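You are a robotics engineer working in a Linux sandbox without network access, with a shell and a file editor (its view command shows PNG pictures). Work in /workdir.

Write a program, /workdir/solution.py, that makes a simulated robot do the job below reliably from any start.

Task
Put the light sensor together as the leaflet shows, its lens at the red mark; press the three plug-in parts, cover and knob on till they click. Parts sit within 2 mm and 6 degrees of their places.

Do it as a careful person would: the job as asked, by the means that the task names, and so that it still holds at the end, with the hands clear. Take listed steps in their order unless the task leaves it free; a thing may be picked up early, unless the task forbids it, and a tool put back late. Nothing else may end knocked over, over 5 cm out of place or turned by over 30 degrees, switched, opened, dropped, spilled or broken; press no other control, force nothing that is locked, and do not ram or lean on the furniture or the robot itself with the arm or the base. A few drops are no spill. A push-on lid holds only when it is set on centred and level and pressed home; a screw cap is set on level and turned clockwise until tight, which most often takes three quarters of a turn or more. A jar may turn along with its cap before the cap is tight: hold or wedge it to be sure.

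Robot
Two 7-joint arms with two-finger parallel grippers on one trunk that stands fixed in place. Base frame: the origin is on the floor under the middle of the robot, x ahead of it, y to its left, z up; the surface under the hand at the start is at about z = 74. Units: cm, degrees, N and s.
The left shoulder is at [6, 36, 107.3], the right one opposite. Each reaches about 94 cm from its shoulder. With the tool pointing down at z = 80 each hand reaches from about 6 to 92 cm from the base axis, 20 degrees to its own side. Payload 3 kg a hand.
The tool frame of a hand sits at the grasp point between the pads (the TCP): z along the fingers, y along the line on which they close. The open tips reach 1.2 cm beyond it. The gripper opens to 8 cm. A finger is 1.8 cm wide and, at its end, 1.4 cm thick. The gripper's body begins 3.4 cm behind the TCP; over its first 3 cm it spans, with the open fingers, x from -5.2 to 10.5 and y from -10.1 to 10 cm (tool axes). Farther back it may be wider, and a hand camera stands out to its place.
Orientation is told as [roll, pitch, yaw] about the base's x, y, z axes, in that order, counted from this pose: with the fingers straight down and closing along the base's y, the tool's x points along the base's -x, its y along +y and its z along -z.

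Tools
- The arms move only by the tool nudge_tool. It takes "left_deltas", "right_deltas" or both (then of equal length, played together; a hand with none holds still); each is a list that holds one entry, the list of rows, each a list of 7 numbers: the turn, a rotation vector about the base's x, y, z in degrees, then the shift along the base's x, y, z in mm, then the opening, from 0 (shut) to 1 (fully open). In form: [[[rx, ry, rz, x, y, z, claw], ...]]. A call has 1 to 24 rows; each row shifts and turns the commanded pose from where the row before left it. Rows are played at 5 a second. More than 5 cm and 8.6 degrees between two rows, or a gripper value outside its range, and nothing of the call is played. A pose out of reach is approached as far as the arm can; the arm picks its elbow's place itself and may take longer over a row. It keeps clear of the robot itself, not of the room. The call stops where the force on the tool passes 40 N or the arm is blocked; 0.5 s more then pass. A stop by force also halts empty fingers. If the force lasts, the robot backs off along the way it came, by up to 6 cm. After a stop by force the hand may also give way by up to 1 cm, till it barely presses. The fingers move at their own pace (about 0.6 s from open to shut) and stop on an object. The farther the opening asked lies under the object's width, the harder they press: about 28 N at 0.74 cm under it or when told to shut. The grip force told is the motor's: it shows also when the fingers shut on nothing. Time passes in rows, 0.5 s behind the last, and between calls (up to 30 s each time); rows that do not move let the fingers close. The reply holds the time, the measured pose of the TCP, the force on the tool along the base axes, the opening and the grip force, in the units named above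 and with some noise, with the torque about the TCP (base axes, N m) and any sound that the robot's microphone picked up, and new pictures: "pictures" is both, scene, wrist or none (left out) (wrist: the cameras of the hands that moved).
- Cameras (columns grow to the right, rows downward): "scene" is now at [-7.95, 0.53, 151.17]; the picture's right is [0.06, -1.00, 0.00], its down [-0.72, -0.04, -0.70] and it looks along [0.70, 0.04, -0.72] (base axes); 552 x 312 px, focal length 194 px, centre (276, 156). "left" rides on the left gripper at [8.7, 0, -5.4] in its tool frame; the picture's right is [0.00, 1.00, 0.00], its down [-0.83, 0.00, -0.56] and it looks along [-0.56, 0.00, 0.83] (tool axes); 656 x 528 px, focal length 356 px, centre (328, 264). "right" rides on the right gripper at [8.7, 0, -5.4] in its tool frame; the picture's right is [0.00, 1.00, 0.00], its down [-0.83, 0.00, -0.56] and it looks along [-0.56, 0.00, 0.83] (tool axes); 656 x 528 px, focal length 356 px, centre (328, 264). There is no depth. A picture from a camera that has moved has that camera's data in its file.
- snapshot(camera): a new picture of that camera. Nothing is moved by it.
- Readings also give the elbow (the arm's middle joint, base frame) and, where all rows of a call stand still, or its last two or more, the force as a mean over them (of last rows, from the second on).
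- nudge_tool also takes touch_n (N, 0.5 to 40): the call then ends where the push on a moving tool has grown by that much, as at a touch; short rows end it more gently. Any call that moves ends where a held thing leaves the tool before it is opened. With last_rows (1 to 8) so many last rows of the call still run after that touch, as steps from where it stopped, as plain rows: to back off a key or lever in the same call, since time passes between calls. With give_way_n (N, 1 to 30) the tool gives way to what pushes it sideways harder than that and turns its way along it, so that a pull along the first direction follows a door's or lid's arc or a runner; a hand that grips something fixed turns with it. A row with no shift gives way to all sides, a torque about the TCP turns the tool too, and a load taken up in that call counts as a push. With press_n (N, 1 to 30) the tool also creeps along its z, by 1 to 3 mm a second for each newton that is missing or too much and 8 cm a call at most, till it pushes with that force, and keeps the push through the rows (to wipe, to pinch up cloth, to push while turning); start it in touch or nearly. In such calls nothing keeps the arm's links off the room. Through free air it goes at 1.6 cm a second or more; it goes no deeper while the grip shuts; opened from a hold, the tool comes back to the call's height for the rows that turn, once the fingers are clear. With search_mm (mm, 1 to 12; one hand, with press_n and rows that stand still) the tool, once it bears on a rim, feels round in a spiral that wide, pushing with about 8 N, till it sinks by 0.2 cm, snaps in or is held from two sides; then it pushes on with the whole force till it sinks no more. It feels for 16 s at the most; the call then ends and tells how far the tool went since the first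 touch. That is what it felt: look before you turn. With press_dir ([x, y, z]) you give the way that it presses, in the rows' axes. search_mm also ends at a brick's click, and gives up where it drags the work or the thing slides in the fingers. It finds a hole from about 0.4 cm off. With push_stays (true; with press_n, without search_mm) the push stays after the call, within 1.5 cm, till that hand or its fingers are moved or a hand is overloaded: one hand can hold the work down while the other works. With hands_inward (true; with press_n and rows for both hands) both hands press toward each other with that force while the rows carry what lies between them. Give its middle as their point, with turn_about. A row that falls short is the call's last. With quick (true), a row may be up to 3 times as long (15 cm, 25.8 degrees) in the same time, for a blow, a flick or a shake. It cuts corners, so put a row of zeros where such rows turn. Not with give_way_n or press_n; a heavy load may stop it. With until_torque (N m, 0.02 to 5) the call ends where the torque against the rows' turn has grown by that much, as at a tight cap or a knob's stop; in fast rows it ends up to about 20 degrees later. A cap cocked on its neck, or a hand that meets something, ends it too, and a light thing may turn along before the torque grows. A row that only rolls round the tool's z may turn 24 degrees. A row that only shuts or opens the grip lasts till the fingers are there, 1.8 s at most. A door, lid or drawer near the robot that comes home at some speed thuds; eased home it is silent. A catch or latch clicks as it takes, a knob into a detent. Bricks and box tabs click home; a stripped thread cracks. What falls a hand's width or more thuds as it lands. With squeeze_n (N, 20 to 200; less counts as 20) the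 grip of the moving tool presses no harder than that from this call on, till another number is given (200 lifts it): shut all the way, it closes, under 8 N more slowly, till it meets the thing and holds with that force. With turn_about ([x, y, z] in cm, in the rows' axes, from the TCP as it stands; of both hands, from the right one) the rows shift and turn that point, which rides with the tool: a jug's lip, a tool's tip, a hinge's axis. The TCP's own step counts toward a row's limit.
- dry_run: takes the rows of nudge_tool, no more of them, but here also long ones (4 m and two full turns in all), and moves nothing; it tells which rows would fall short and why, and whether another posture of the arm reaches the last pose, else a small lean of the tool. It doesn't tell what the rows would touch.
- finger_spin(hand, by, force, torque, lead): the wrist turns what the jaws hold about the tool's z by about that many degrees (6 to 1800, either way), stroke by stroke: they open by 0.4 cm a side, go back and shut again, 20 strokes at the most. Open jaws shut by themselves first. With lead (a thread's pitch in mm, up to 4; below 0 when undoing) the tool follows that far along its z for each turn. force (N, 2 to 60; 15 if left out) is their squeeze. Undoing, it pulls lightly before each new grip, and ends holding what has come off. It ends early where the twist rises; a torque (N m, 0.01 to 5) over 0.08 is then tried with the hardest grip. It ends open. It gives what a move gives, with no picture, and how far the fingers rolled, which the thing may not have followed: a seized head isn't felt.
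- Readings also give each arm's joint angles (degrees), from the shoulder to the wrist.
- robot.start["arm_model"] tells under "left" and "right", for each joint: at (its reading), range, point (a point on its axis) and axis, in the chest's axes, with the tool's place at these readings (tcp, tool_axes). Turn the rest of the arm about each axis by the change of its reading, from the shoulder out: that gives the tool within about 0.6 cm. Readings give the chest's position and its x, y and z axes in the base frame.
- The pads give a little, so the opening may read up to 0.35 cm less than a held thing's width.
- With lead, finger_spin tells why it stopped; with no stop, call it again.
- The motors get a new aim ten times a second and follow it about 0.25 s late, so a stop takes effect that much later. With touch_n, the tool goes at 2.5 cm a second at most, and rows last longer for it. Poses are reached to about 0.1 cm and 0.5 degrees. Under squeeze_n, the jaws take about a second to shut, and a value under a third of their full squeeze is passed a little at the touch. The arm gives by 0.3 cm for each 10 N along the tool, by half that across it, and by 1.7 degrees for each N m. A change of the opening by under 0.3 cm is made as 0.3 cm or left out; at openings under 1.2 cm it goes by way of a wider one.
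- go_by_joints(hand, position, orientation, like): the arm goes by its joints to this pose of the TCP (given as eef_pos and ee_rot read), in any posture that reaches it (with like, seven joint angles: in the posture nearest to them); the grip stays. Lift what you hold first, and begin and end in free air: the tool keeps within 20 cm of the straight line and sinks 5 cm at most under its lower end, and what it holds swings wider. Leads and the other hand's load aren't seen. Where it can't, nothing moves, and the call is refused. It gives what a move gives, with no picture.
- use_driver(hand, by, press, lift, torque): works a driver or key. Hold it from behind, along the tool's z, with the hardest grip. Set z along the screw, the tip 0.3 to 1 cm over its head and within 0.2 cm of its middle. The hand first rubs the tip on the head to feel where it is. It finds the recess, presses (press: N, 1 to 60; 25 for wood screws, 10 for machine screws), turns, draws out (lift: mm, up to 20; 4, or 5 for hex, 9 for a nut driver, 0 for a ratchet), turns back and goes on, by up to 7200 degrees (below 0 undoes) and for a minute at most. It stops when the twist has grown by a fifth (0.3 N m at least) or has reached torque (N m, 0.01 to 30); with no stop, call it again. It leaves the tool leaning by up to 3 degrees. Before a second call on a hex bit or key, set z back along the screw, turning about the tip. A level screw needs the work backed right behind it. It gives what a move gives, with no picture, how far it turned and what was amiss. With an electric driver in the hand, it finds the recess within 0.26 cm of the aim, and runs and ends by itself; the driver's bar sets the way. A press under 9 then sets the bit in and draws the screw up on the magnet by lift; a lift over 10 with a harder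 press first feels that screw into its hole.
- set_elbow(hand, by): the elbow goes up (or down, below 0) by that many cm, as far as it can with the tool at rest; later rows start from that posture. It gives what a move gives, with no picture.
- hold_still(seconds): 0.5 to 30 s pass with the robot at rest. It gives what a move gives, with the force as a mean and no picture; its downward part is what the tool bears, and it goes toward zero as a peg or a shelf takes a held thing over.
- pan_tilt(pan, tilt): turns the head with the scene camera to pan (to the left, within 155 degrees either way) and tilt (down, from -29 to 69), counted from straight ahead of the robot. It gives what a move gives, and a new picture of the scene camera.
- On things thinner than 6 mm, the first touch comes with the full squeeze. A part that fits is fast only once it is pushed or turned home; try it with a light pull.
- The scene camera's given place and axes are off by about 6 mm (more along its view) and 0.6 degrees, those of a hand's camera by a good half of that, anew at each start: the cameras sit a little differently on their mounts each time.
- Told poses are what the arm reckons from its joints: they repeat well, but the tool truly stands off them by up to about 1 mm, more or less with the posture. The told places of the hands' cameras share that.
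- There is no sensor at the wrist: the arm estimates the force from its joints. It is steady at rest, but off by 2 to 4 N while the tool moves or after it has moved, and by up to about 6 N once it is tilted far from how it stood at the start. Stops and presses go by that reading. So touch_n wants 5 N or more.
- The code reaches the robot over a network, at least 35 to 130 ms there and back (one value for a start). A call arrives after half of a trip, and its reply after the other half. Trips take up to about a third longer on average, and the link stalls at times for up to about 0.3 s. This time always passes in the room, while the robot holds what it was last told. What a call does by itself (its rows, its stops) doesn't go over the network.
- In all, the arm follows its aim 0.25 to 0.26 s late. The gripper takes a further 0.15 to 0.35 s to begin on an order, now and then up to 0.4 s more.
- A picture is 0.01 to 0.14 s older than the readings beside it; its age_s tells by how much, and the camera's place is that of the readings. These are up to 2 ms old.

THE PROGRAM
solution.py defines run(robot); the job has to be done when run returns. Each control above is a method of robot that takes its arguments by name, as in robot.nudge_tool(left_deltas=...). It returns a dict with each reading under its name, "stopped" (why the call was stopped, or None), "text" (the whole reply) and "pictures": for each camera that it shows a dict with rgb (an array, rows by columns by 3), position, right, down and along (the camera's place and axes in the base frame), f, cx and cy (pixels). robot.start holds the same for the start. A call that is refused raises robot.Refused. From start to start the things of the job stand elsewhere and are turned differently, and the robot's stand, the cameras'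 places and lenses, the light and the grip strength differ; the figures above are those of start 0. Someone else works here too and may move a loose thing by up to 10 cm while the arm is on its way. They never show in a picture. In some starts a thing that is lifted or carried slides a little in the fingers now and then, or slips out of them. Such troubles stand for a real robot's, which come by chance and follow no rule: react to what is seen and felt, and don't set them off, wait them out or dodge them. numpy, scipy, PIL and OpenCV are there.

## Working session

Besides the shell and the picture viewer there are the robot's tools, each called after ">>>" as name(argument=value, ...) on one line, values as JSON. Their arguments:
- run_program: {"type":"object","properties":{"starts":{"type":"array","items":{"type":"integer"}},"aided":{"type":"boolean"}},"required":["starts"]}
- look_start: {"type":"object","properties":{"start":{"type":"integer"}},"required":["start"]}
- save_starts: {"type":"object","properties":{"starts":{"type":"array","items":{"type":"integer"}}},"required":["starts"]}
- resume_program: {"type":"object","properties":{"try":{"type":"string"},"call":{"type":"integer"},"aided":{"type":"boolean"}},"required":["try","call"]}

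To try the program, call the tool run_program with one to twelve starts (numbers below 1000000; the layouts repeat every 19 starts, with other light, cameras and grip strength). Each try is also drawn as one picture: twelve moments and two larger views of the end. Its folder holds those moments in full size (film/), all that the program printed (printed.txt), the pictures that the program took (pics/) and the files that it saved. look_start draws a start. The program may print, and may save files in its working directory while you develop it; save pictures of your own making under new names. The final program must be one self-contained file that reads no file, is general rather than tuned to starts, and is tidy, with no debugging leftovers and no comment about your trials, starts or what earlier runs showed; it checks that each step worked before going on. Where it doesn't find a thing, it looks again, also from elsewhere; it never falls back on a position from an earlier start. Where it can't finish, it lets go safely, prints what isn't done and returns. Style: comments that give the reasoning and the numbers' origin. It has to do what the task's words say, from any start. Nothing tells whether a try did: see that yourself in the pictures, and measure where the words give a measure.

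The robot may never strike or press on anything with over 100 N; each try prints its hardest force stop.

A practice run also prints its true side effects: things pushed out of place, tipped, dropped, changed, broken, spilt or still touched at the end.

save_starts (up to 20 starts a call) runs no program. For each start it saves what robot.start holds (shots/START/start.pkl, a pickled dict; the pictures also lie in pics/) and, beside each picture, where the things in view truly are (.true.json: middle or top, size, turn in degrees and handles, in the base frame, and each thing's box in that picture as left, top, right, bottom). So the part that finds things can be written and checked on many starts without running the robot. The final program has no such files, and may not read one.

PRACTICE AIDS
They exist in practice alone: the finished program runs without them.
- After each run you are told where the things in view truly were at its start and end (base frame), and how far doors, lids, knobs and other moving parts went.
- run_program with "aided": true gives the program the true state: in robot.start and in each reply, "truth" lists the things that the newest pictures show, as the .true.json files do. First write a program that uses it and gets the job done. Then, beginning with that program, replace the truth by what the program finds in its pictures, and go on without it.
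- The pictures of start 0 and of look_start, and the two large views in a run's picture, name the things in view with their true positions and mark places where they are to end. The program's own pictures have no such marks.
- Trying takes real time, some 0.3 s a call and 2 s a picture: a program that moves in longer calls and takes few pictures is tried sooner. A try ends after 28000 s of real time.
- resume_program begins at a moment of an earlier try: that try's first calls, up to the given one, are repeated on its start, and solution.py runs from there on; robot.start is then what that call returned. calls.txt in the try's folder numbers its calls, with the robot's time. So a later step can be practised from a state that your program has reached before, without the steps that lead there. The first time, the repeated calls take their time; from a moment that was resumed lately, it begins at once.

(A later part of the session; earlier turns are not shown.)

```bash
cd /workdir; cat src/46_plan.py src/50_rig.py
```

```text
# --------------------------------------------------------------------------
# Planning: which hand takes a part how, and whether the other hand has to
# take it over before it can go into its seat
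# --------------------------------------------------------------------------

# Ever tighter ways for the fingers: the gap beside the part, the margin from other things, and what that costs.
SQUEEZES = ((0.5, 0.3, 0), (0.35, 0.15, 0.15), (0.22, 0.1, 0.4), (0.15, 0.05, 0.9))
MOST_TILT = 52        # degrees; beyond this the wrist comes down on the table
PALM_MARGIN = 0.75    # the palm's points lie about twice this far apart
APPROACH = 3.5        # cm that the fingers come in along themselves; the palm begins that far back
HANDOVER_GAP, HANDOVER_COST, FAILURE_COST = 0.35, 0.6, 0.7
PANELS = ("lens panel", "socket panel")


def other_hand(hand):
    return HANDS[1 - HANDS.index(hand)]


def side_of(hand):
    return Y if hand == "left" else -Y


def tilts(tools):
    return np.degrees(np.arccos(np.clip(-tools[..., 2, 2], -1, 1)))


class Route(NamedTuple):
    cost: float
    hand: str                   # takes the part from where it lies, or holds it already
    grasp: np.void
    final: np.void = None       # the grasp that seats it: the same hand's, or with a meeting the other's
    meeting: np.ndarray = None  # where the part is when it changes hands


class Room:
    """The free room among some bodies: coarse over the whole table, fine about one spot."""

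    def __init__(self, kit, bodies, spot=None):
        self.kit = kit
        self.coarse = Relief(bodies, kit.table, kit.tray[:3, 3], 50, 0.25)
        self.fine = None if spot is None else Relief(bodies, kit.table, spot, 11, 0.05)

    def palm_lift(self, tools):
        return self.coarse.lift(carried(tools, PALM_SKIN), PALM_MARGIN) + 0.3

    def finger_lift(self, tools, widths, gap, margin):
        return self.fine.lift(carried(tools, finger_points(widths, gap)), margin)

    def hand_lift(self, tools, opening, load=None):
        """For moves through the air, where the coarse map will do; `load` are points that ride with the tool."""
        points = [PALM_SKIN, finger_points([opening], 0, SWEEP_SKIN[::3])[0]] + ([] if load is None else [load])
        return self.coarse.lift(carried(tools, np.vstack(points).astype(np.float32)), 2 * PALM_MARGIN)


class Planner:
    def __init__(self, kit, arms):
        self.kit, self.arms = kit, arms
        self.failures = Counter()  # for the part in work: how often each (hand, way) went wrong

    def clearance(self, hand, joints):
        """For each posture, the arm's distance from the leaflet, the table and the walls."""
        centres, radii = self.arms[hand].balls(joints)
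        x, y, z = np.moveaxis(centres - self.kit.tray[:3, 3], -1, 0)
        leaflet = LEAFLET.distance(apply(inverse(self.kit.leaflet), centres.reshape(-1, 3))).reshape(x.shape)
        return (np.min([leaflet, z - 1, WALL_AHEAD - x, WALL_RIGHT + y], 0) - radii).min(1)

    def postures(self, hand, tools, now=None):
        """The best posture for each tool pose, and its cost."""
        joints, costs = self.arms[hand].postures(np.asarray(tools), now)
        costs = np.where(self.clearance(hand, joints) > 0, costs, np.inf).reshape(len(tools), -1)
        return joints.reshape(len(tools), -1, 7)[np.arange(len(tools)), costs.argmin(1)], costs.min(1)

    def with_arm(self, hand, grasps, tools):
        """The grasps that this arm reaches, with its cost added; one solution serves for each way of the tool."""
        if len(grasps):
            _, first, which = np.unique(tools[:, :3, :3].reshape(-1, 9).round(2) + 0.0, axis=0,
                                        return_index=True, return_inverse=True)
            grasps = grasps.copy()
            joints, costs = self.postures(hand, tools[first])
            joints, reached = self.arms[hand].solve(shifted(backed(tools[first], APPROACH), 2 * Z), joints, 6, 0)
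            grasps["cost"] += np.where(reached & (self.clearance(hand, joints) > 0.7), 0.3 * costs, np.inf)[which.ravel()]
            grasps["cost"] += [FAILURE_COST * self.failures[hand, way] for way in grasps["way"]]
        return grasps[np.isfinite(grasps["cost"])]

    def picks(self, name, place, grasps, bodies):
        """For each hand, those grasps by which it can take a part from its place, as deep as the things round it allow."""
        room = Room(self.kit, bodies, apply(place, SHAPES[name].middle))
        grasps = grasps[tilts(place @ grasps["tool"]) < MOST_TILT]
        best = grasps.copy()
        best["cost"], todo = np.inf, np.arange(len(grasps))
        for gap, margin, penalty in SQUEEZES:
            todo = todo[best["cost"][todo] > grasps["cost"][todo] + penalty]
            tried = grasps[todo]
            for _ in range(2):  # backing off along a leaning tool brings other things under it
                tools = place @ tried["tool"]
                lift = room.finger_lift(tools, tried["width"], gap, margin)
                back = np.maximum(lift + 0.06, 0) / -tools[:, 2, 2]
                tried["tool"], tried["short"] = backed(tried["tool"], back), tried["short"] + back
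            tried["gap"] = gap
            tried["cost"] = np.where(lift < 0.02, grip_cost(name, tried)[0] + penalty, np.inf)
            better = tried["cost"] < best["cost"][todo]
            best[todo[better]] = tried[better]
        _, first = np.unique(best["tool"][:, :3].reshape(-1, 12).round(2) + 0.0, axis=0, return_index=True)
        best = either_way_round(cheapest(best[first], 40))
        tools = place @ best["tool"]
        best["cost"] += 0.4 * (tilts(tools) / 45) ** 2
        best = best[room.palm_lift(tools) < 0]
        return {hand: self.with_arm(hand, best, place @ best["tool"]) for hand in HANDS}

    def finals(self, name, grasps, room):
        """Of the grasps, those that leave room at the seat, for each way round that the part may go in."""
        seats = np.array([self.kit.seat(name) @ pose(axes=twin) for twin in TWINS[name][::max(1, len(TWINS[name]) // 12)]])
        grasps = grasps[tilts(seats[0] @ grasps["tool"]) < MOST_TILT]
        # The push that seats it should pass through the pads, or the part turns between them.
        lever = np.linalg.norm(grip_cost(name, grasps)[1][:, :2], axis=1)
        grasps["cost"] += 0.6 * (tilts(seats[0] @ grasps["tool"]) / 45) ** 2 + (0.3 if name in PANELS else 2) * lever ** 2
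        # A panel may be let go well above its seat, since its slots guide it; the others only when all but in.
        early, rate = (1.7, 0.1) if name in PANELS else (0.3, 3)
        found = []
        for twin, seat in enumerate(seats):
            tried, tools = grasps.copy(), seat @ grasps["tool"]
            extra, palm = np.full(len(grasps), np.inf), room.palm_lift(tools)
            for gap, margin, penalty in SQUEEZES[1:]:
                short = np.maximum(palm, room.finger_lift(tools, grasps["width"], gap, margin))
                cost = np.where(short <= early, penalty + rate * (short + 0.15).clip(0), np.inf)
                better = cost < extra
                extra[better], tried["gap"][better], tried["short"][better] = cost[better], gap, short[better].clip(0)
            tried["cost"], tried["twin"] = tried["cost"] + extra, twin * len(TWINS[name]) // len(seats)
            found.append(tried[np.isfinite(extra)])
        return np.concatenate(found)

    def seat_tools(self, name, finals):
        twins = np.array([pose(axes=twin) for twin in TWINS[name]])
        return self.kit.seat(name) @ twins[finals["twin"]] @ finals["tool"]

    def route(self, name, holds, bodies):
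        """The cheapest way to the seat from `holds`: for each hand, the grasps that it can have the part by."""
        room, routes = Room(self.kit, bodies, self.kit.seat(name)[:3, 3]), []
        for hand, grasps in holds.items():
            finals = self.finals(name, cheapest(grasps, 12), room)
            finals = finals[np.argsort(finals["cost"])[:400]]
            finals = self.with_arm(hand, finals, self.seat_tools(name, finals))
            if len(finals):
                final = finals[finals["cost"].argmin()]
                routes.append(Route(final["cost"], hand, grasps[(grasps["tool"] == final["tool"]).all((1, 2))][0], final))
        if not routes or min(route.cost for route in routes) > HANDOVER_COST + 0.8:
            finals = all_grasps(name)
            finals = finals[(tilts(self.kit.seat(name) @ finals["tool"]) < 35)
                            & (np.linalg.norm(grip_cost(name, finals)[1][:, :2], axis=1) < 0.15 + np.abs(
                                finals["clamp"][:, 1, 3]))]
            finals = self.finals(name, either_way_round(finals), room)
            for hand, grasps in holds.items():
                takes = self.with_arm(other_hand(hand), finals, self.seat_tools(name, finals))
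                takes = takes[np.argsort(takes["cost"])]
                takes = takes[np.sort(np.unique(takes["tool"].reshape(-1, 16), axis=0, return_index=True)[1])]
                routes += self.handovers(hand, grasps, cheapest(takes, 10), room, min([r.cost for r in routes] + [9]))
        return min(routes, key=lambda route: route.cost, default=None)

    def handovers(self, hand, gives, takes, room, bound):
        """Routes cheaper than `bound` on which the other hand's fingers find room beside this hand's."""
        i, j = np.nonzero(gives["tool"][:, :3, 2] @ takes["tool"][:, :3, 2].T < 0.3)  # else the palms meet
        costs = gives["cost"][i] + takes["cost"][j] + HANDOVER_COST
        order, routes, meetings = np.argsort(costs), [], {}
        for chunk in np.array_split(order, len(order) // 3000 + 1):
            chunk = chunk[costs[chunk] < bound - 0.2]
            for points in (SWEEP_SKIN[:8], SWEEP_SKIN):
                give, take = gives[i[chunk]], takes[j[chunk]]
                apart = fingers_apart(give, take, points)
                chunk, apart = chunk[apart > 0.09], apart[apart > 0.09]
            totals = costs[chunk] + 0.06 / (apart - 0.04)
            for total, k in sorted(zip(totals, chunk)):
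                give, take = gives[i[k]], takes[j[k]]
                if total < bound - 0.1 and len(meetings) < 60:
                    if (give["way"], take["way"]) not in meetings:
                        meetings[give["way"], take["way"]] = self.meeting(hand, give, take, room)
                    cost, place = meetings[give["way"], take["way"]]
                    if total + cost < bound:
                        bound = total + cost
                        routes.append(Route(bound, hand, give, take, place))
        return routes

    def meeting(self, hand, give, take, room):
        """Where the part changes hands, and the cost: low over the free table before the kit, each arm on its own side."""
        tools = np.array([give["tool"], take["tool"]])
        for one, two in ((0, 1), (1, 0)):
            points = np.vstack([PALM_SKIN, finger_points([(give, take)[one]["width"]], HANDOVER_GAP)[0]])
            if PALM.distance(apply(inverse(tools[two]) @ tools[one], points)).min() < 0.6:
                return np.inf, None
        across = unit(tools[0, :3, 2] - tools[1, :3, 2])
        aligned = Rotation.align_vectors([-side_of(hand)], [across])[0].as_matrix()
        spot = np.array([self.kit.tray[0, 3] - TRAY_HALF[0] - 5, 0, self.kit.table])
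        places = np.array([pose(spot, turn(Z, yaw) @ turn(X, roll) @ turn(Y, pitch) @ aligned)
                           for yaw, roll in ((0, 0), (-30, 0), (30, 0), (0, -20), (0, 20)) for pitch in range(0, 360, 30)])
        lifts = np.maximum(*(room.hand_lift(places @ tool, 8) for tool in tools)) + 2
        places[:, 2, 3] += lifts
        places = places[np.argsort(lifts)[:24]]
        costs, balls = 0.02 * np.sort(lifts)[:24], []
        for arm, tool in zip((hand, other_hand(hand)), tools):
            joints, cost = self.postures(arm, places @ tool)
            costs += 0.3 * cost
            balls.append(self.arms[arm].balls(joints))
        (ours, radii), (theirs, _) = balls
        gaps = np.linalg.norm(ours[:, :, None] - theirs[:, None], axis=-1) - radii - radii[:, None]
        costs[gaps.min((1, 2)) < 1] = np.inf
        return costs.min(), places[costs.argmin()]


def fingers_apart(gives, takes, points):
    """For each pair of grasps, the least distance between the two hands' fingers."""
    if not len(gives):
        return np.zeros(0)
    theirs = carried(np.linalg.inv(takes["tool"]) @ gives["tool"], finger_points(gives["width"], HANDOVER_GAP, points))
    return finger_distance(theirs, takes["width"], HANDOVER_GAP)


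# --------------------------------------------------------------------------
# The robot's controls, in terms of poses as the arms tell them
# --------------------------------------------------------------------------

class Trouble(Exception):
    """A step didn't work out; the work is taken up again from a fresh look."""


class OutOfReach(Trouble):
    """The arm has no way to a pose; it hasn't touched anything."""


FULL_OPENING, SHUT = 8.0, 0.05  # cm; empty fingers read less than SHUT
ROW_SHIFT, ROW_TURN, MOST_ROWS = 3.0, 7.0, 24  # well under the 5 cm and 8.6 degrees that a row may have
MOST_PUSH, PUSH_STEP = 32, 0.2  # N and cm; push fits need up to 30 N, and a call stops at 40
GIVE = 0.045  # cm for each N, the arm and the pads together


def difference(start, goal):
    """The turn (degrees) and the shift (cm) from one pose to another, in the base's axes."""
    return Rotation.from_matrix(goal[:3, :3] @ start[:3, :3].T).as_rotvec(degrees=True), goal[:3, 3] - start[:3, 3]


class Rig:
    def __init__(self, robot):
        self.robot, self.now, self.clicks = robot, robot.start, 0
        self.asked = dict.fromkeys(HANDS, FULL_OPENING)

    def tool(self, hand):
        return told_tool(self.now, hand)

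    def joints(self, hand):
        return np.array(self.now[hand + "_joint angles"])

    def opening(self, hand):
        return self.now[hand + "_grip_width"]

    def call(self, control, **arguments):
        """Gives why the call was stopped, or None."""
        try:
            self.now = getattr(self.robot, control)(**arguments)
        except self.robot.Refused as refusal:
            raise Trouble(f"{control} was refused: {refusal}") from None
        self.clicks += any(sound in str(self.now.get("heard")) for sound in ("snap", "click"))
        return self.now["stopped"]

    def deltas(self, hand, rows):
        return {hand + "_deltas": [[[*map(float, row), float(self.asked[hand] / FULL_OPENING)] for row in rows]]}

    def play(self, hand, rows, **options):
        for first in range(0, len(rows), MOST_ROWS):
            if stopped := self.call("nudge_tool", **self.deltas(hand, rows[first:first + MOST_ROWS]), **options):
                return stopped

    def in_reach(self, hand, poses):
        """Whether the arm, with its elbow where it happens to be, can follow the poses."""
        poses = poses[::-(len(poses) // MOST_ROWS + 1)][::-1]
        rows = [np.r_[spin, 10 * shift] for spin, shift in map(difference, [self.tool(hand), *poses], poses)]
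        return "fall short" not in self.robot.dry_run(**self.deltas(hand, rows))["text"]

    def follow(self, hand, poses, step=ROW_SHIFT, **options):
        """Straight lines through the poses, in rows of at most `step` cm."""
        rows = []
        for start, goal in zip([self.tool(hand), *poses], poses):
            spin, shift = difference(start, goal)
            count = int(max(np.linalg.norm(shift) / step, np.linalg.norm(spin) / ROW_TURN)) + 1
            rows += [np.r_[spin, 10 * shift] / count] * count
        return self.play(hand, rows, **options)

    def move(self, hand, poses, step=ROW_SHIFT, **options):
        """As `follow`, where nothing should be in the way."""
        if stopped := self.follow(hand, poses, step, **options):
            raise Trouble(stopped)
        spin, shift = difference(self.tool(hand), poses[-1])
        if np.linalg.norm(shift) > 0.6 or np.linalg.norm(spin) > 4:
            raise Trouble(f"the {hand} hand fell short of its aim")

    def repose(self, hand, tool, joints):
        angles = Rotation.from_matrix(tool[:3, :3] @ DOWN).as_euler("xyz", degrees=True)
        self.call("go_by_joints", hand=hand, position=tool[:3, 3].tolist(), orientation=angles.tolist(), like=joints.tolist())

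    def settle(self, hand, goal):
        """The joints stick, so a move ends up to 0.1 cm off; a few corrections bring that to 0.03."""
        for _ in range(6):
            spin, shift = difference(self.tool(hand), goal)
            if np.linalg.norm(shift) < 0.03 and np.linalg.norm(spin) < 0.6:
                return
            self.play(hand, [0.7 * np.r_[spin * (np.linalg.norm(spin) > 0.4), 10 * shift]])

    def probe(self, hand, shift, force, step=0.1):
        """Moves on till the push has grown by `force`, which the stop then lets off; gives the cm left to go."""
        goal = shifted(self.tool(hand), shift)
        self.follow(hand, [goal], step, touch_n=force)
        return (goal - self.tool(hand))[:3, 3] @ unit(shift)

    def push(self, hand, way):
        """Pushes down, a few N at a time, till something clicks, and lets off; `way` cm should be free before that."""
        start, clicks, bias, aim = self.tool(hand), self.clicks, self.now[hand + "_force"][2], 0
        while self.clicks == clicks and self.now[hand + "_force"][2] - bias < MOST_PUSH and aim < way + 1.1 * MOST_PUSH * GIVE:
            aim += PUSH_STEP
            if self.play(hand, [(0, 0, 0, 0, 0, -10 * PUSH_STEP), np.zeros(6)]):
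                return self.clicks > clicks  # a stop lets off by itself
        self.play(hand, [(0, 0, 0, 0, 0, 10 * (aim - (start - self.tool(hand))[2, 3]) / 3)] * 3)
        return self.clicks > clicks

    def grip(self, hand, opening):
        """The fingers begin up to 0.75 s late and take 0.6 s: four still rows and the 0.5 s behind them cover that."""
        self.asked[hand] = min(opening, FULL_OPENING)
        self.play(hand, np.zeros((4, 6)))

    def picture(self, hand):
        self.play(hand, np.zeros((2, 6)), pictures="wrist")
        return self.now
```

```bash
cd /workdir; cat src/55_kit.py src/60_hands.py
```

```text
# --------------------------------------------------------------------------
# What is known of the kit, and how pictures keep that up to date
# --------------------------------------------------------------------------

SLIDE_COST = 1.0  # cm of edge that have to speak for a part having slid 1 cm or turned 10 degrees in the fingers


class Held(NamedTuple):
    name: str
    hand: str
    grasp: np.void  # as measured: its "tool" is where the hand truly has the part


class Kit:
    def __init__(self, tray):
        self.tray = self.base = tray
        self.leaflet = shifted(tray, (TRAY_HALF[0] + 2, 0, -TRAY_THICKNESS))  # as near as it could stand, till it is seen
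        self.places, self.seated, self.held, self.ruled_out = {}, [], None, []
        self.calibrated = False
        self.mounts = {hand: np.eye(4) for hand in HANDS}
        self.errors = {hand: np.eye(4) for hand in HANDS}  # from the told tool to the true one, as last seen
        self.whites = dict.fromkeys(HANDS)

    @property
    def table(self):
        return self.tray[2, 3] - TRAY_THICKNESS

    def seat(self, name):
        """Where a part belongs. The board has some play on its pins, so what goes onto it follows the board."""
        if "board" in self.seated and name in (*SOCKETS, "knob"):
            off = to_twist(inverse(self.seat("board")) @ self.places["board"]) * (1, 1, 0, 0, 0, 1)
            return self.base @ from_twist(off) @ pose(SEATS[name])
        return self.base @ pose(SEATS[name])

    def bodies(self, *without):
        fixed = [(SHAPES["tray"], self.tray), (SHAPES["base"], self.base), (LEAFLET, self.leaflet)]
        return fixed + [(SHAPES[name], place) for name, place in self.places.items() if name not in without]

    def obstacles(self, *without):
        return self.bodies(*without) + [(BYSTANDERS, self.tray)]

    def calibrate(self, views):
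        """Fits the kit board, the base and how both cameras sit, all at once; then finds the leaflet."""
        level, shapes = firmness(1, (0.1, 0.1, 2)), [SHAPES["tray"], SHAPES["base"]]
        blinds = [view.blinds([]) for view in views]
        (rough,), _ = adjust([Shape([SLAB], 0.5)], [find_tray(views)[1]], [level], views, blinds, (8, 8, 6, 4, 3, 2), mounts=True)
        blinds = [view.blinds([(shape, rough) for shape in shapes]) for view in views]
        ways = [rough, rough @ pose(axes=turn(Z, 180))]
        tray = max(ways, key=lambda way: adjust(shapes[:1], [way], [level], views, blinds, (2, 1))[1][0])
        for view in views:
            view.balance([(shapes[0], tray)], None)
            self.whites[view.source] = view.white
        if self.calibrated:  # parts may hide the red mark by now
            base = min(ways, key=lambda way: angle_between(way, self.base))
        else:
            mark = np.array([(x, y, 0.25) for x in (-0.6, 0, 0.6) for y in (3.3, 3.7, 4.1)])
            red = EVIDENCE[STUFFS.index("red")]
            base = max(ways, key=lambda way: sum(red[view.read(view.cells, view.project(apply(way, mark)))].sum() for view in views))
        built = {name: inverse(self.base) @ self.places[name] for name in self.seated}
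        bodies = [*zip(shapes, (tray, base)), *((SHAPES[name], base @ place) for name, place in built.items())]
        (tray, base), found = adjust(shapes, [tray, base], [level, firmness(0.2, (0.1, 0.1, 1))], views,
                                     [view.blinds(bodies) for view in views], (2, 1.5, 1, 1, 0.7, 0.7, 0.7), mounts=True, slack=True)
        if found[0] < 0.5 or (found[1] < 0.5 and not built):
            raise Trouble("the kit board and the base aren't clearly seen")
        self.tray, self.base, self.leaflet, self.calibrated = tray, base, find_leaflet(views, tray)[1], True
        self.places.update({name: base @ place for name, place in built.items()})
        self.mounts.update({view.source: view.mount for view in views})

    def see(self, reading, hand):
        """The hand's picture, its camera placed by the kit board and the base in it."""
        view = View(reading, hand, self.mounts[hand])
        bodies = self.bodies()
        if self.held:
            bodies.append((SHAPES[self.held.name], view.tools[self.held.hand] @ inverse(self.held.grasp["tool"])))
        anchors = bodies[:2] + [(SHAPES[name], self.places[name]) for name in self.seated]
        adjust(*zip(*anchors), [None] * len(anchors), [view], [view.blinds(bodies)], (4, 3, 2, 1.5, 1, 0.7, 0.7), slack=True)
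        view.balance(bodies, self.whites[hand])
        self.whites[hand], self.errors[hand] = view.white, view.tool @ inverse(view.tools[hand])
        return view

    def has_shifted(self, views):
        """Whether the outlines of the kit board and the base lie on hardly more edges than by chance."""
        support = count = 0
        for view in views:
            blinds = view.blinds(self.bodies())
            for shape, place in self.bodies()[:2]:
                points, ways, outline = view.edges(shape, place, blinds)
                if outline.any():
                    support, count = support + view.support(points[outline][None], ways[outline], blinds)[0], count + outline.sum()
        return count > 300 and support < 0.2 * count

    def search(self, name, views):
        return Search(name, views, self.bodies(name), self.tray)

    def find(self, name, views):
        """Looks for a part anywhere in the views, but for spots that a closer look has ruled out."""
        self.places.pop(name, None)
        search, fits = self.search(name, views), []
        for spot in search.spots(Room(self, self.bodies()).coarse, 5):
            if all(np.linalg.norm(spot - empty) > 2 for part, empty in self.ruled_out if part == name):
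                fits.append(search.around(spot)[0])
                if fits[-1].sure():
                    break
        best = max(filter(Fit.likely, fits), key=Fit.merit, default=None)
        if best:
            self.places[name] = best.place
        return name in self.places

    def refit(self, name, views):
        """Fits a part about where it was last seen; tells whether it is still there."""
        search = self.search(name, views)
        fit = search.look_alikes(search.polish(self.places[name], 0.2).place)[0]
        if not fit.sure():
            fit = max(fit, search.around(apply(self.places[name], search.pivot))[0], key=Fit.merit)
        if fit.likely():
            self.places[name] = self.rested(name, search, fit.place)
        return fit.likely()

    def has_gone(self, name, views):
        """For a part that the views weren't aimed at: only good sight of the bare spot counts."""
        fit = self.search(name, views).settle(self.places[name], firmness(0.1, 3), (2, 1))
        return fit.seen > SHAPES[name].radius ** 2 and fit.colour < 0

    def middle(self, name):
        return apply(self.places[name], SHAPES[name].middle)

    def rested(self, name, search, place):
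        flat = laid_flat(name, place, self.tray)
        if flat is None:
            return place
        return search.settle(flat, firmness((0.2, 0.2, 0.01), (0.1, 0.1, 5), flat[:3, :3].T), (1, 0.7, 0.7)).place

    def miss(self, name):
        """How far a part is from its seat: cm aside, cm too high, and degrees."""
        seat, place, middle = self.seat(name), self.places[name], SHAPES[name].middle
        off = apply(inverse(seat) @ place, middle) - middle
        angle = min(angle_between(seat @ pose(axes=twin), place) for twin in TWINS[name])
        return np.linalg.norm(off[:2]), off[2], tilts(place @ pose(axes=DOWN)) if name == "knob" else angle

    def measure_hold(self, name, grasp, view):
        """The grasp as a picture of the holding hand shows it.

        The pads centre and square the part, so it can only have sunk and turned between them.
        In its own shade little may show, so it takes clear edges to believe in that."""
        shape, tool, blinds = SHAPES[name], view.tool, view.blinds(self.bodies())
        place = tool @ inverse(squared(grasp))
        shifts = np.arange(0, 1.2, 0.04)[:, None] * (tool[:3, 1] * tool[2, 1] - Z)
        pivot, best = apply(place, grip_cost(name, np.array([grasp]))[1][0]), (-np.inf, None)
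        for angle in range(-21, 22, 3):
            turned = turned_about(place, pivot, turn(tool[:3, 1], angle))
            points, ways, _ = view.edges(shape, turned, np.full_like(blinds, np.inf))
            if len(points):
                worth = (view.support(points + (shifts @ view.camera[:3, :3])[:, None], ways, blinds) * shape.spacing
                         - SLIDE_COST * np.sqrt(np.linalg.norm(shifts, axis=1) + abs(angle) / 10))
                best = max(best, (worth.max(), shifted(turned, shifts[worth.argmax()])), key=lambda option: option[0])
        firm = firmness((0.05, 0.02, 0.05), (1, 2.5, 1), grasp["tool"][:3, :3])
        (place,), _ = adjust([shape], [place if best[1] is None else best[1]], [firm], [view], [blinds], (1.5, 1, 0.7, 0.7))
        grasp = grasp.copy()
        grasp["tool"] = inverse(place) @ tool
        return grasp


def squared(grasp):
    """The grasp's tool pose with the faces flat on the pads and midway between them."""
    local = inverse(grasp["clamp"]) @ grasp["tool"]
    closing = Y * np.sign(local[1, 1])
    return grasp["clamp"] @ pose(local[:3, 3] * (1, 0, 1), tool_axes(local[:3, 2] * (1, 0, 1), closing))


# --------------------------------------------------------------------------
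# Moving about and looking
# --------------------------------------------------------------------------

CLEARANCE = 1.2  # cm kept between a travelling hand, or its load, and all below it
LOOK_DISTANCE = 7.0  # a hand's camera looks straight at what lies this far beyond the TCP


class Hands:
    """Moves the hands by true poses. One hand works over the kit at a time; the other waits aside."""

    def __init__(self, rig, kit):
        self.rig, self.kit = rig, kit
        self.planner = Planner(kit, {hand: Arm(rig.robot.start, hand) for hand in HANDS})

    def tool(self, hand):
        return self.kit.errors[hand] @ self.rig.tool(hand)

    def told(self, hand, tool):
        return inverse(self.kit.errors[hand]) @ tool

    def look(self, hand):
        return self.kit.see(self.rig.picture(hand), hand)

    def line(self, hand, tool, step=ROW_SHIFT, **options):
        self.rig.move(hand, [self.told(hand, tool)], step, **options)

    def exactly(self, hand, tool, step=1.0):
        self.line(hand, tool, step)
        self.rig.settle(hand, self.told(hand, tool))

    def load(self, hand):
        """Points that ride with the tool; with the grasp unknown, all round it as far as the part could reach."""
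        held = self.kit.held
        if not held or held.hand != hand:
            return None
        shape = SHAPES[held.name]
        return 2 * shape.radius * SIDES if held.grasp["vague"] else apply(inverse(held.grasp["tool"]), shape.corners)

    def path(self, hand, start, goal, yaw):
        """Poses from start to goal: straight up, across just above everything, straight down.

        The tool turns by `yaw` about the vertical and the short way for the rest; the path bends
        away from the leaflet where that keeps it lower."""
        rest = difference(pose(axes=turn(Z, yaw)) @ start, goal)[0]
        shift, room, paths = goal[:3, 3] - start[:3, 3], Room(self.kit, self.kit.obstacles() + [(STRAYS, self.kit.tray)]), []
        for bulge in (0, 7, 14):
            count = int(max((np.linalg.norm(shift) + 2 * bulge) / ROW_SHIFT, (abs(yaw) + np.linalg.norm(rest)) / ROW_TURN)) + 3
            tools = np.array([pose(start[:3, 3] + t * shift - bulge * np.sin(np.pi * t) * X,
                                   turn(rest, t) @ turn(Z, t * yaw) @ start[:3, :3]) for t in np.linspace(0, 1, count)])
            lifts = room.hand_lift(tools, max(self.rig.opening(hand), self.rig.asked[hand]), self.load(hand)) + CLEARANCE
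            lifts = np.minimum(np.maximum.accumulate(lifts), np.maximum.accumulate(lifts[::-1])[::-1]).clip(0)
            tools[:, 2, 3] += lifts
            paths.append((lifts.max() + 0.25 * bulge, [self.told(hand, tool) for tool in (*tools, goal)]))
        return min(paths, key=lambda path: path[0])[1]

    def ends_in(self, hand, joints, path):
        """The posture that a path leads to; None if a joint runs out or the arm grazes something on the way."""
        passed = self.planner.arms[hand].trace(joints, path)
        if (passed is not None and self.planner.arms[hand].room(passed[-1]).min() > 0.7 * SPARE
                and self.planner.clearance(hand, passed).min() > min(0, self.planner.clearance(hand, joints)[0]) - 1):
            return passed[-1]

    def take_path(self, hand, path):
        possible = self.ends_in(hand, self.rig.joints(hand), path) is not None and self.rig.in_reach(hand, path)
        if possible:
            self.rig.move(hand, path)
        return possible

    def travel(self, hand, goal):
        """Straight there if the arm can; else by way of its resting place, where it takes up a fitting posture."""
        arm, now = self.planner.arms[hand], self.rig.joints(hand)
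        (joints,), (cost,) = self.planner.postures(hand, [goal], now)
        if np.isfinite(cost):
            if self.take_path(hand, self.path(hand, self.tool(hand), goal, arm.swing(now, joints))):
                return
            for back in self.ways_to_rest(hand, goal, joints):
                if (posture := self.ends_in(hand, joints, back)) is not None:
                    self.park(hand, posture)
                    if self.take_path(hand, back[-2::-1] + [self.told(hand, goal)]):
                        return
        raise OutOfReach(f"the {hand} arm can't reach there")

    def rest_pose(self, hand):
        """Out of the other hand's way, above the things beside the kit, and a forearm's breadth from the wall."""
        return pose(np.array([54, self.kit.tray[1, 3], self.kit.table + 22]) + 48 * side_of(hand), DOWN)

    def rests(self, hand):
        return np.linalg.norm((self.tool(hand) - self.rest_pose(hand))[:3, 3]) < 3

    def ways_to_rest(self, hand, tool, joints):
        """Paths to the resting place that end with the fingers down, some with part of the turn left undone."""
        rest = self.rest_pose(hand)
        yaw = self.planner.arms[hand].swing(joints, self.planner.postures(hand, [rest])[0][0])
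        for undone in (0, 50, -50, 100, -100):
            yield self.path(hand, tool, rest @ pose(axes=turn(Z, undone)), yaw - undone)

    def park(self, hand, posture=None):
        """Goes to the resting place and there, far from everything, by the joints into an easy or a given posture."""
        if not self.rests(hand):
            if not any(self.take_path(hand, path) for path in self.ways_to_rest(hand, self.tool(hand), self.rig.joints(hand))):
                self.line(hand, shifted(self.tool(hand), 12 * Z - 6 * X))
        if posture is None:
            posture = self.planner.postures(hand, [self.rest_pose(hand)])[0][0]
        if np.abs(posture - self.rig.joints(hand)).max() > 10:
            self.rig.repose(hand, self.planner.arms[hand].forward(posture)[0][0], posture)

    def take_turn(self, hand):
        self.park(other_hand(hand))

    def survey(self):
        """Pictures of each half of the kit from four sides. With the hands turning about the
        vertical they also show how the cameras sit."""
        views = []
        for hand in HANDS:
            self.take_turn(hand)
            self.rig.asked[hand] = FULL_OPENING
            target = self.kit.tray[:3, 3] + 3 * X + 12 * side_of(hand)
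            outward = unit((target - self.planner.arms[hand].points[0]) * (1, 1, 0))
            for yaw in np.array([70, 0, -80, -170]) * side_of(hand)[1]:
                # A far target is reached with the fingers leaning outward.
                axes = [turn(np.cross(outward, Z), lean) @ turn(Z, yaw) @ DOWN for lean in (0, 10, 20, 30)]
                tools = np.array([pose(target - a @ apply(CAMERA, 25 * Z), a) for a in axes])
                tools[:, 2, 3] += (Room(self.kit, self.kit.obstacles()).hand_lift(tools, FULL_OPENING) + CLEARANCE).clip(0)
                costs = self.planner.postures(hand, tools)[1] + 0.3 * np.arange(4)
                with contextlib.suppress(OutOfReach):
                    self.travel(hand, tools[costs.argmin()])
                    views.append(View(self.rig.picture(hand), hand, self.kit.mounts[hand]))
        return views

    def viewpoints(self, hand, shape, place, count):
        """Tool poses from which the camera sees most of a body, from directions well apart."""
        middle, distance = apply(place, shape.middle), LOOK_DISTANCE + max(0, shape.radius - 3)
        tools = backed(np.array([pose(middle, turn(Z, yaw) @ turn(Y, lean) @ DOWN)
                                 for yaw in range(0, 360, 30) for lean in (-25, -10, 5, 20)]), distance)
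        lifts = (Room(self.kit, self.kit.obstacles()).hand_lift(tools, FULL_OPENING) + CLEARANCE).clip(0)
        tools[:, 2, 3] += lifts
        joints, costs = self.planner.postures(hand, tools, self.rig.joints(hand))
        costs = 0.15 * costs + 0.08 * lifts + np.where(lifts > 7, np.inf, 0)
        points, normals, areas, _ = shape.surface(shape.radius / 4)
        points, normals, eyes = apply(place, points + 0.02 * normals), normals @ place[:3, :3].T, (tools @ CAMERA)[:, :3, 3]
        shows = np.array([(unit(eye - points) * normals).sum(1).clip(0) ** 0.5 * areas for eye in eyes])
        for body, where in self.kit.bodies()[1:]:
            local = apply(inverse(where), points)
            shows *= [~body.hides(local, eye) for eye in apply(inverse(where), eyes)]
        shows, sights, fresh, chosen = shows / (shows.sum(1).max() + 1e-9), unit(eyes - middle), np.ones(len(points)), []
        for _ in range(count):
            apart = np.min([np.linalg.norm(sights - sights[k], axis=1) for k in chosen] + [np.ones(len(tools))], 0)
            worth = (shows @ fresh + 0.3) * apart - costs - np.where(apart < 0.3, np.inf, 0)
            if np.isfinite(worth.max()):
                chosen.append(worth.argmax())
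                fresh = fresh * np.where(shows[chosen[-1]] > 0, 0.6, 1)
        chosen.sort(key=lambda k: joints[k, 6])
        if chosen and abs(joints[chosen[-1], 6] - self.rig.joints(hand)[6]) < abs(joints[chosen[0], 6] - self.rig.joints(hand)[6]):
            chosen.reverse()
        return tools[chosen]

    def close_ups(self, shape, place, count):
        """By the hand that is over the kit already, unless the body lies well on the other one's side."""
        hand = max(HANDS, key=lambda hand: place[:3, 3] @ side_of(hand) + 12 * (not self.rests(hand)))
        self.take_turn(hand)
        self.rig.asked[hand], views = FULL_OPENING, []
        for tool in self.viewpoints(hand, shape, place, count):
            with contextlib.suppress(OutOfReach):
                self.travel(hand, tool)
                views.append(self.look(hand))
        if not views:
            raise Trouble("no close view is within reach")
        if self.kit.has_shifted(views):
            self.kit.calibrated = False
            raise Trouble("the kit board has been moved")
        return views
```

```bash
cd /workdir; cat src/70_work.py
```

```text
# --------------------------------------------------------------------------
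# The work
# --------------------------------------------------------------------------

TOUCH = 6   # N; the force reading is off by up to 4 N while the tool moves
CLICKING = (*SOCKETS, "cover", "knob")
# How far above its seat a part first meets what guides it in.
ENTRY = {"board": 0.7, **dict.fromkeys(SOCKETS, 0.6), "lens panel": 3.52, "socket panel": 3.52, "cover": 2.42, "knob": 0.85}
# Where fingertips press a part home (in its own axes), the line they close on, and their opening.
# The fuse is pressed off its middle, clear of the taller trimmer; the cover on both sides of the shaft.
PRESSES = {"board": ((0, 0, 4.2), X, 0), "relay": ((0, 0, 2.3), X, 0), "fuse": ((0, -0.3, 1.9), X, 0), "plug": ((0, 0, 2.1), X, 0),
           "lens panel": ((0, 0, 3.46), Y, 0), "socket panel": ((0, 0, 3.46), Y, 0), "cover": ((0, 0, 2.67), Y, 3.0),
           "knob": ((0, 0, 1.3), X, 0)}
MOST_ROUTE_COST = 5.5  # about that of two fingertip holds in a tight spot; beyond it a part is better laid out first
MOST_STEPS = 30        # for one part; without troubles it takes three to seven


class Assembler(Hands):
    def __init__(self, rig, kit):
        super().__init__(rig, kit)
        self.views, self.resting, self.trying = [], None, None
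        self.clicked, self.pressed, self.moved = set(), Counter(), Counter()

    # ---- finding

    def loose(self):
        return [name for name in MAIN_STUFF if name not in self.kit.seated]

    def look_around(self):
        """Finds everything afresh. A part that hides under another only shows once that one is known, hence two rounds."""
        views = self.survey()
        self.kit.calibrate(views)
        for name in self.loose():
            if name in self.kit.places and not self.kit.search(name, views).settle(self.kit.places[name], reaches=(1, 0.7)).likely():
                del self.kit.places[name]
        for name in 2 * self.loose():
            if name not in self.kit.places:
                self.kit.find(name, views)

    def hunt(self, name):
        """Looks over the whole kit for a part, then closely into the base and round the parts that might hide it."""
        self.look_around()
        for shape, place in [(SHAPES["base"], self.kit.base)] + [
                (SHAPES[other], self.kit.places[other]) for other in self.loose() if other in self.kit.places]:
            if name in self.kit.places or self.kit.find(name, self.close_ups(shape, place, 3)):
                return
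        self.kit.ruled_out.clear()
        raise Trouble(f"the {name} isn't seen")

    def examine(self, name):
        """Close pictures of a part, wherever it is now; they also show whether its neighbours have stayed."""
        if name not in self.kit.places:
            self.hunt(name)
        spot = self.kit.middle(name)
        self.views = self.close_ups(SHAPES[name], self.kit.places[name], 4 if name in PANELS else 3)
        if not self.kit.refit(name, self.views) and not self.kit.find(name, self.views):
            self.kit.ruled_out.append((name, spot))
        if name not in self.kit.places or np.linalg.norm(self.kit.middle(name) - spot) > 3:
            raise Trouble(f"the {name} isn't where it was thought to be")
        for other in self.loose():
            if other != name and other in self.kit.places and self.kit.has_gone(other, self.views):
                self.kit.find(other, self.views)

    def check_hold(self):
        """Measures how the part sits in the fingers now."""
        name, hand, grasp = self.kit.held
        view = self.look(hand)
        if self.rig.opening(hand) < SHUT:
            self.lay_below_hand()
            raise Trouble(f"the {name} has slipped out of the {hand} hand")
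        grasp["vague"] |= not self.grips(hand, grasp)
        if not grasp["vague"]:
            self.kit.held = Held(name, hand, self.kit.measure_hold(name, grasp, view))

    def grips(self, hand, grasp):
        """The pads give, so the opening may read up to 0.35 cm under the width."""
        return max(0 if grasp["vague"] else grasp["width"] - 0.45, SHUT) <= self.rig.opening(hand) < grasp["width"] + 0.15

    def lay_below_hand(self):
        """The held part has been let go or lost: it will be looked for straight below."""
        name, hand, grasp = self.kit.held
        place = self.tool(hand) @ inverse(grasp["tool"])
        lift = Room(self.kit, self.kit.bodies()).coarse.lift(apply(place, SHAPES[name].corners), 0)
        self.kit.places[name], self.kit.held = shifted(place, lift * Z), None
        self.kit.ruled_out.clear()

    # ---- picking up, handing over, putting down

    def pick(self, name, hand, grasp):
        self.take_turn(hand)
        self.trying, self.rig.asked[hand] = (hand, grasp["way"]), min(grasp["width"] + 2 * grasp["gap"] + 2, FULL_OPENING)
        self.travel(hand, backed(self.kit.places[name] @ grasp["tool"], APPROACH))
        view = self.look(hand)
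        before, search = self.kit.places[name], self.kit.search(name, [view])
        fit = search.settle(before, firmness(0.1, 3), (3, 2, 1, 0.7))
        hidden = fit.seen < 0.3 * SHAPES[name].radius ** 2
        if not hidden and (fit.colour < 0.1 or np.linalg.norm(apply(fit.place - before, SHAPES[name].middle)) > 0.2):
            raise Trouble(f"the {name} has moved")
        search = self.kit.search(name, self.views + [view])
        place = self.kit.places[name] = self.kit.rested(name, search, search.settle(before, firmness(0.1, 3), (1, 0.7)).place)
        self.rig.grip(hand, grasp["width"] + 2 * grasp["gap"])
        self.slide_onto(hand, name, place, grasp)
        self.close_on(hand, name, place, grasp)
        self.resting = self.kit.places.pop(name)
        lift = Room(self.kit, self.kit.obstacles()).hand_lift(self.tool(hand)[None], grasp["width"], self.load(hand))[0]
        self.line(hand, shifted(self.tool(hand), Z * np.clip(lift + CLEARANCE, 2, 5)), 0.5)
        self.check_hold()

    def slide_onto(self, hand, name, place, grasp):
        """Lines the open fingers up just short of the part and feels forward to the grasp."""
        goal = place @ grasp["tool"]
        clear = TIP + 0.3 - apply(inverse(grasp["tool"]), SHAPES[name].corners)[:, 2].min()
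        self.exactly(hand, backed(goal, min(clear, APPROACH)))
        ahead = goal[:3, 2] * ((goal - self.tool(hand))[:3, 3] @ goal[:3, 2])
        left = self.rig.probe(hand, ahead, TOUCH, 0.15)
        if left > 0.2:
            self.line(hand, backed(goal, APPROACH), 1)
            raise Trouble(f"the fingers met something {left:.1f} cm short of the {name}")

    def close_on(self, hand, name, place, grasp):
        grasp = grasp.copy()
        grasp["tool"] = inverse(place) @ self.tool(hand)
        self.rig.grip(hand, 0)
        if not self.grips(hand, grasp):
            self.let_go(hand, grasp)
            raise Trouble(f"the fingers didn't close on the {name} as planned")
        self.kit.held = Held(name, hand, grasp)

    def let_go(self, hand, grasp):
        """Opens no wider than there is room for, and draws the fingers back along themselves."""
        self.rig.grip(hand, max(grasp["width"], self.rig.opening(hand)) + 2 * grasp["gap"])
        self.line(hand, backed(self.tool(hand), APPROACH), 0.7)

    def hand_over(self, route):
        name, giver, _ = self.kit.held
        taker, take = other_hand(giver), route.final.copy()
        self.trying, take["gap"] = (taker, take["way"]), HANDOVER_GAP
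        self.travel(giver, route.meeting @ self.kit.held.grasp["tool"])
        self.check_hold()
        give = self.kit.held.grasp
        give["gap"], place = HANDOVER_GAP, self.tool(giver) @ inverse(give["tool"])
        if give["vague"] or fingers_apart(np.array([give]), np.array([take]), SWEEP_SKIN)[0] < 0.03:
            self.trying = None
            raise Trouble(f"the {name} has slid in the {giver} hand")
        # The taker comes in from its own side and judges the part by pictures of its own, a few cm apart.
        stage = backed(place @ take["tool"], 6)
        self.rig.asked[taker] = min(take["width"] + 3, FULL_OPENING)
        try:
            self.travel(taker, shifted(stage, 14 * side_of(taker)))
            views = []
            for tool in (stage @ pose(3 * Y), stage @ pose(-3 * Y), stage @ pose(3.5 * Z)):
                self.line(taker, tool, 2)
                views.append(self.look(taker))
            search = self.kit.search(name, views)
            fits = [search.settle(start, firmness(0.15, 2.5), (4, 3, 2, 1.5, 1, 0.7, 0.7)) for start in (place, shifted(place, -0.3 * Z))]
            fit = max(fits, key=Fit.merit)
            if not fit.likely():
                raise Trouble(f"the {taker} hand doesn't see the {name}")
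            self.rig.grip(taker, take["width"] + 2 * take["gap"])
            self.slide_onto(taker, name, fit.place, take)
            self.close_on(taker, name, fit.place, take)
        except Trouble:
            self.withdraw(taker)
            raise
        self.resting = None
        self.let_go(giver, give)
        self.withdraw(giver)
        self.check_hold()

    def withdraw(self, hand):
        """Away from the other hand, and to rest."""
        if not self.rests(hand):
            back = backed(self.tool(hand), 3)
            self.rig.follow(hand, [self.told(hand, back), self.told(hand, shifted(back, 14 * side_of(hand)))])
        self.park(hand)

    def free_spot(self, name, near):
        """Flat ground with room all round, on the near side of the kit."""
        relief = Room(self.kit, self.kit.obstacles(name)).coarse
        flat = cv2.morphologyEx(relief.heights, cv2.MORPH_GRADIENT, np.ones((3, 3), np.uint8)) < 0.05
        room = cv2.distanceTransform(flat.astype(np.uint8), cv2.DIST_L2, 5) * relief.cell
        spots = np.stack([*(np.indices(room.shape) * relief.cell + relief.corner[:, None, None]), relief.heights], -1)
        x, y, z = np.moveaxis(spots - self.kit.tray[:3, 3], -1, 0)
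        worth = np.minimum(room, SHAPES[name].radius + 3) - 0.03 * np.linalg.norm(spots - near, axis=-1)
        worth[(x < -18) | (x > 2) | (np.abs(y) > 20) | (z > 0.1)] = -np.inf
        return spots[np.unravel_index(worth.argmax(), worth.shape)]

    def put_down(self):
        """Sets the held part on a free spot, as it lay before or else with the fingers straight down.

        Of the ways to turn it there, one is taken that leaves it easy to take up from its top."""
        name, hand, grasp = self.kit.held
        self.take_turn(hand)
        spot = self.free_spot(name, self.tool(hand)[:3, 3])
        axes = DOWN if self.resting is None else self.resting[:3, :3] @ grasp["tool"][:3, :3]
        middle = apply(inverse(grasp["tool"]), SHAPES[name].middle)
        tools = np.array([pose(spot, turn(Z, yaw) @ axes) @ pose(-middle) for yaw in range(0, 360, 30)])
        tools[:, 2, 3] += Room(self.kit, self.kit.obstacles()).hand_lift(tools, grasp["width"], self.load(hand)) + CLEARANCE
        goal = tools[self.planner.postures(hand, tools, self.rig.joints(hand))[1].argmin()]
        self.travel(hand, goal)
        self.rig.probe(hand, (spot[2] - goal[2, 3]) * Z, TOUCH, 0.15)
        self.lay_below_hand()
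        self.moved[name] += 1
        grasp["gap"] = 0.6
        self.let_go(hand, grasp)

    # ---- seating

    def aim(self, final, height):
        """The tool's pose that has the held part so high above its seat."""
        name, _, grasp = self.kit.held
        if grasp["vague"]:
            raise Trouble(f"the {name} has turned in the fingers")
        return self.kit.seat(name) @ pose(height * Z, TWINS[name][final["twin"]]) @ grasp["tool"]

    def height(self):
        name, hand, grasp = self.kit.held
        return (inverse(self.kit.seat(name)) @ self.tool(hand) @ inverse(grasp["tool"]))[2, 3]

    def insert(self, final):
        name, hand, _ = self.kit.held
        entry, short, clicks = ENTRY[name], final["short"], self.rig.clicks
        self.take_turn(hand)
        self.trying = hand, final["way"]
        self.travel(hand, self.aim(final, max(entry, 3) + 1))
        self.check_hold()
        for attempt in range(3):
            self.exactly(hand, self.aim(final, entry + 0.3))
            self.check_hold()
            self.exactly(hand, self.aim(final, entry + 0.2))
            self.rig.probe(hand, -Z * (self.height() - short + 0.15), TOUCH + 2)
            if self.height() > entry - 0.2 and attempt:
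                self.rig.play(hand, np.zeros((2, 6)), press_n=8, press_dir=[0, 0, -1], search_mm=3)
                self.rig.probe(hand, 0.1 * Z, TOUCH)
            if self.height() < entry - 0.2:
                break
        else:
            self.line(hand, self.aim(final, entry + 1), 0.5)
            raise Trouble(f"the {name} doesn't go in")
        if name in CLICKING and short < 0.1 and (self.rig.clicks > clicks or self.rig.push(hand, self.height())):
            self.clicked.add(name)
        grasp = self.kit.held.grasp
        grasp["gap"] = final["gap"]
        self.kit.places[name], self.kit.held = self.kit.seat(name) @ pose(axes=TWINS[name][final["twin"]]), None
        self.let_go(hand, grasp)

    def press_home(self, name):
        spot, closing, opening = PRESSES[name]
        seat, high = self.kit.seat(name), max(self.kit.miss(name)[1], 0)
        tools = backed(np.array([seat @ pose(spot, tool_axes(-Z, s * closing)) for s in SIGNS]), TIP + high + 0.5)
        costs = np.array([self.planner.postures(hand, tools, self.rig.joints(hand))[1] + self.rests(hand) for hand in HANDS])
        k, way = np.unravel_index(costs.argmin(), costs.shape)
        hand, tool = HANDS[k], tools[way]
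        self.take_turn(hand)
        self.rig.asked[hand] = opening
        self.travel(hand, shifted(tool, 2 * Z))
        self.look(hand)
        self.exactly(hand, tool)
        if name not in CLICKING:
            self.rig.probe(hand, -Z * (high + 1.5), 2 * TOUCH)
        elif self.rig.push(hand, high + 0.5):
            self.clicked.add(name)
        self.pressed[name] += 1
        self.line(hand, shifted(tool, 2 * Z), 1)

    # ---- deciding

    def holds(self, name, grasps=None):
        place = self.kit.places[name]
        return self.planner.picks(name, place, all_grasps(name) if grasps is None else grasps, self.kit.obstacles(name))

    def lay_out(self, name, holds):
        """Takes a part up to move it to a free spot, by a pinch at any angle if no grasp on its faces is good."""
        pinched = self.holds(name, pinches(name, self.kit.places[name]))
        options = [(grasp["cost"] + 1.5 * grasp["vague"], hand, grasp) for choice in (holds, pinched)
                   for hand, grasps in choice.items() for grasp in np.sort(grasps, order="cost")[:1]]
        if options:
            self.pick(name, *min(options, key=lambda option: option[0])[1:])
            self.put_down()
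        return bool(options)

    def neighbours(self, name):
        """The loose parts near one, nearest first, each with its distance from it and whether it lies on top."""
        points, found = apply(self.kit.places[name], skin(SHAPES[name], 0.3)), []
        for other in set(self.loose()) & set(self.kit.places) - {name}:
            shape, place = SHAPES[other], self.kit.places[other]
            distance = shape.distance(apply(inverse(place), points)).min()
            above = shape.hides(apply(inverse(place), points), apply(inverse(place), points.mean(0) + 100 * Z))
            found.append((distance, other, above.mean() > 0.1))
        return sorted(found)

    def fetch(self, name):
        """Takes a part up for its seat. Where that goes badly, it or what is in the way is moved to a free spot first."""
        neighbours = self.neighbours(name)
        blockers = [other for _, other, on_top in neighbours if on_top and self.moved[other] < 2]
        if not blockers:
            holds = self.holds(name)
            route = self.planner.route(name, holds, self.kit.obstacles(name))
            if route and route.cost < MOST_ROUTE_COST + 2 * self.moved[name]:
                return self.pick(name, route.hand, route.grasp)
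            if self.lay_out(name, holds):
                return
            blockers = [other for distance, other, _ in neighbours if distance < 6]
        for other in sorted(blockers, key=self.moved.__getitem__):
            self.examine(other)
            if self.lay_out(other, self.holds(other)):
                return
        raise Trouble(f"the {name} can't be taken from where it lies")

    def carry_on(self):
        name, hand, grasp = self.kit.held
        grasps = np.array([grasp])
        grasps["cost"] = np.minimum(grip_cost(name, grasps)[0], 4)
        route = self.planner.route(name, {hand: grasps}, self.kit.obstacles())
        if route is None:
            self.put_down()
        elif route.meeting is None:
            self.insert(route.final)
        else:
            self.hand_over(route)

    def attend(self, name):
        """Looks at a part that no hand holds, and then counts it seated, presses it home or fetches it."""
        self.examine(name)
        aside, high, angle = self.kit.miss(name)
        # The task allows 0.2 cm and 6 degrees; without a click to go by, some of that is kept for the pictures' error.
        share = 1 if name in self.clicked else 0.7
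        home = max(aside / 0.2, high / 0.2, angle / 6) < share
        if home and (name not in CLICKING or name in self.clicked or self.pressed[name] > 1):
            self.kit.seated.append(name)
        elif aside < 0.25 and high < ENTRY[name] - 0.1 and angle < 8 and self.pressed[name] < 3:
            self.press_home(name)
        else:
            self.pressed[name] = 0
            self.clicked.discard(name)
            self.fetch(name)

    def install(self, name):
        """Takes one step after another toward seating a part, each by what was last seen; tells whether it is seated."""
        self.planner.failures.clear()
        troubles = 0
        for _ in range(MOST_STEPS):
            try:
                self.trying, held = None, self.kit.held
                if not self.kit.calibrated or (troubles >= 3 and not held):
                    troubles = 0
                    self.look_around()
                elif not held:
                    self.attend(name)
                elif held.name != name or held.grasp["vague"] or troubles >= 2:
                    self.put_down()
                else:
                    self.carry_on()
                troubles = 0
            except Trouble as trouble:
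                print(f"{name}: {trouble}")
                troubles += 1
                self.planner.failures[self.trying] += 4 if isinstance(trouble, OutOfReach) else 1
                with contextlib.suppress(Trouble):
                    if self.kit.held:
                        self.check_hold()
            if name in self.kit.seated:
                return True
        return False

    def stand_clear(self):
        with contextlib.suppress(Trouble):
            if self.kit.held:
                self.put_down()
        for hand in sorted(HANDS, key=self.rests):
            with contextlib.suppress(Trouble):
                self.park(hand)


def first_sight(rig):
    """The kit board's rough place, from the pictures at the start or else from others with the head turned."""
    views = [View(rig.now, source) for source in rig.now["pictures"]]
    for pan in (25, -25, 0):
        score, tray = find_tray(views)
        if score > 0.3:
            return tray
        rig.call("pan_tilt", pan=pan, tilt=50)
        views.append(View(rig.now, "scene"))


def run(robot):
    rig = Rig(robot)
    tray = first_sight(rig)
    if tray is None:
        print("Not done: the kit isn't seen, so nothing was put together.")
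        return
    work = Assembler(rig, Kit(tray))
    done = list(itertools.takewhile(work.install, SEATS))
    work.stand_clear()
    if len(done) < len(SEATS):
        print("Not done:", ", ".join(list(SEATS)[len(done):]))
```

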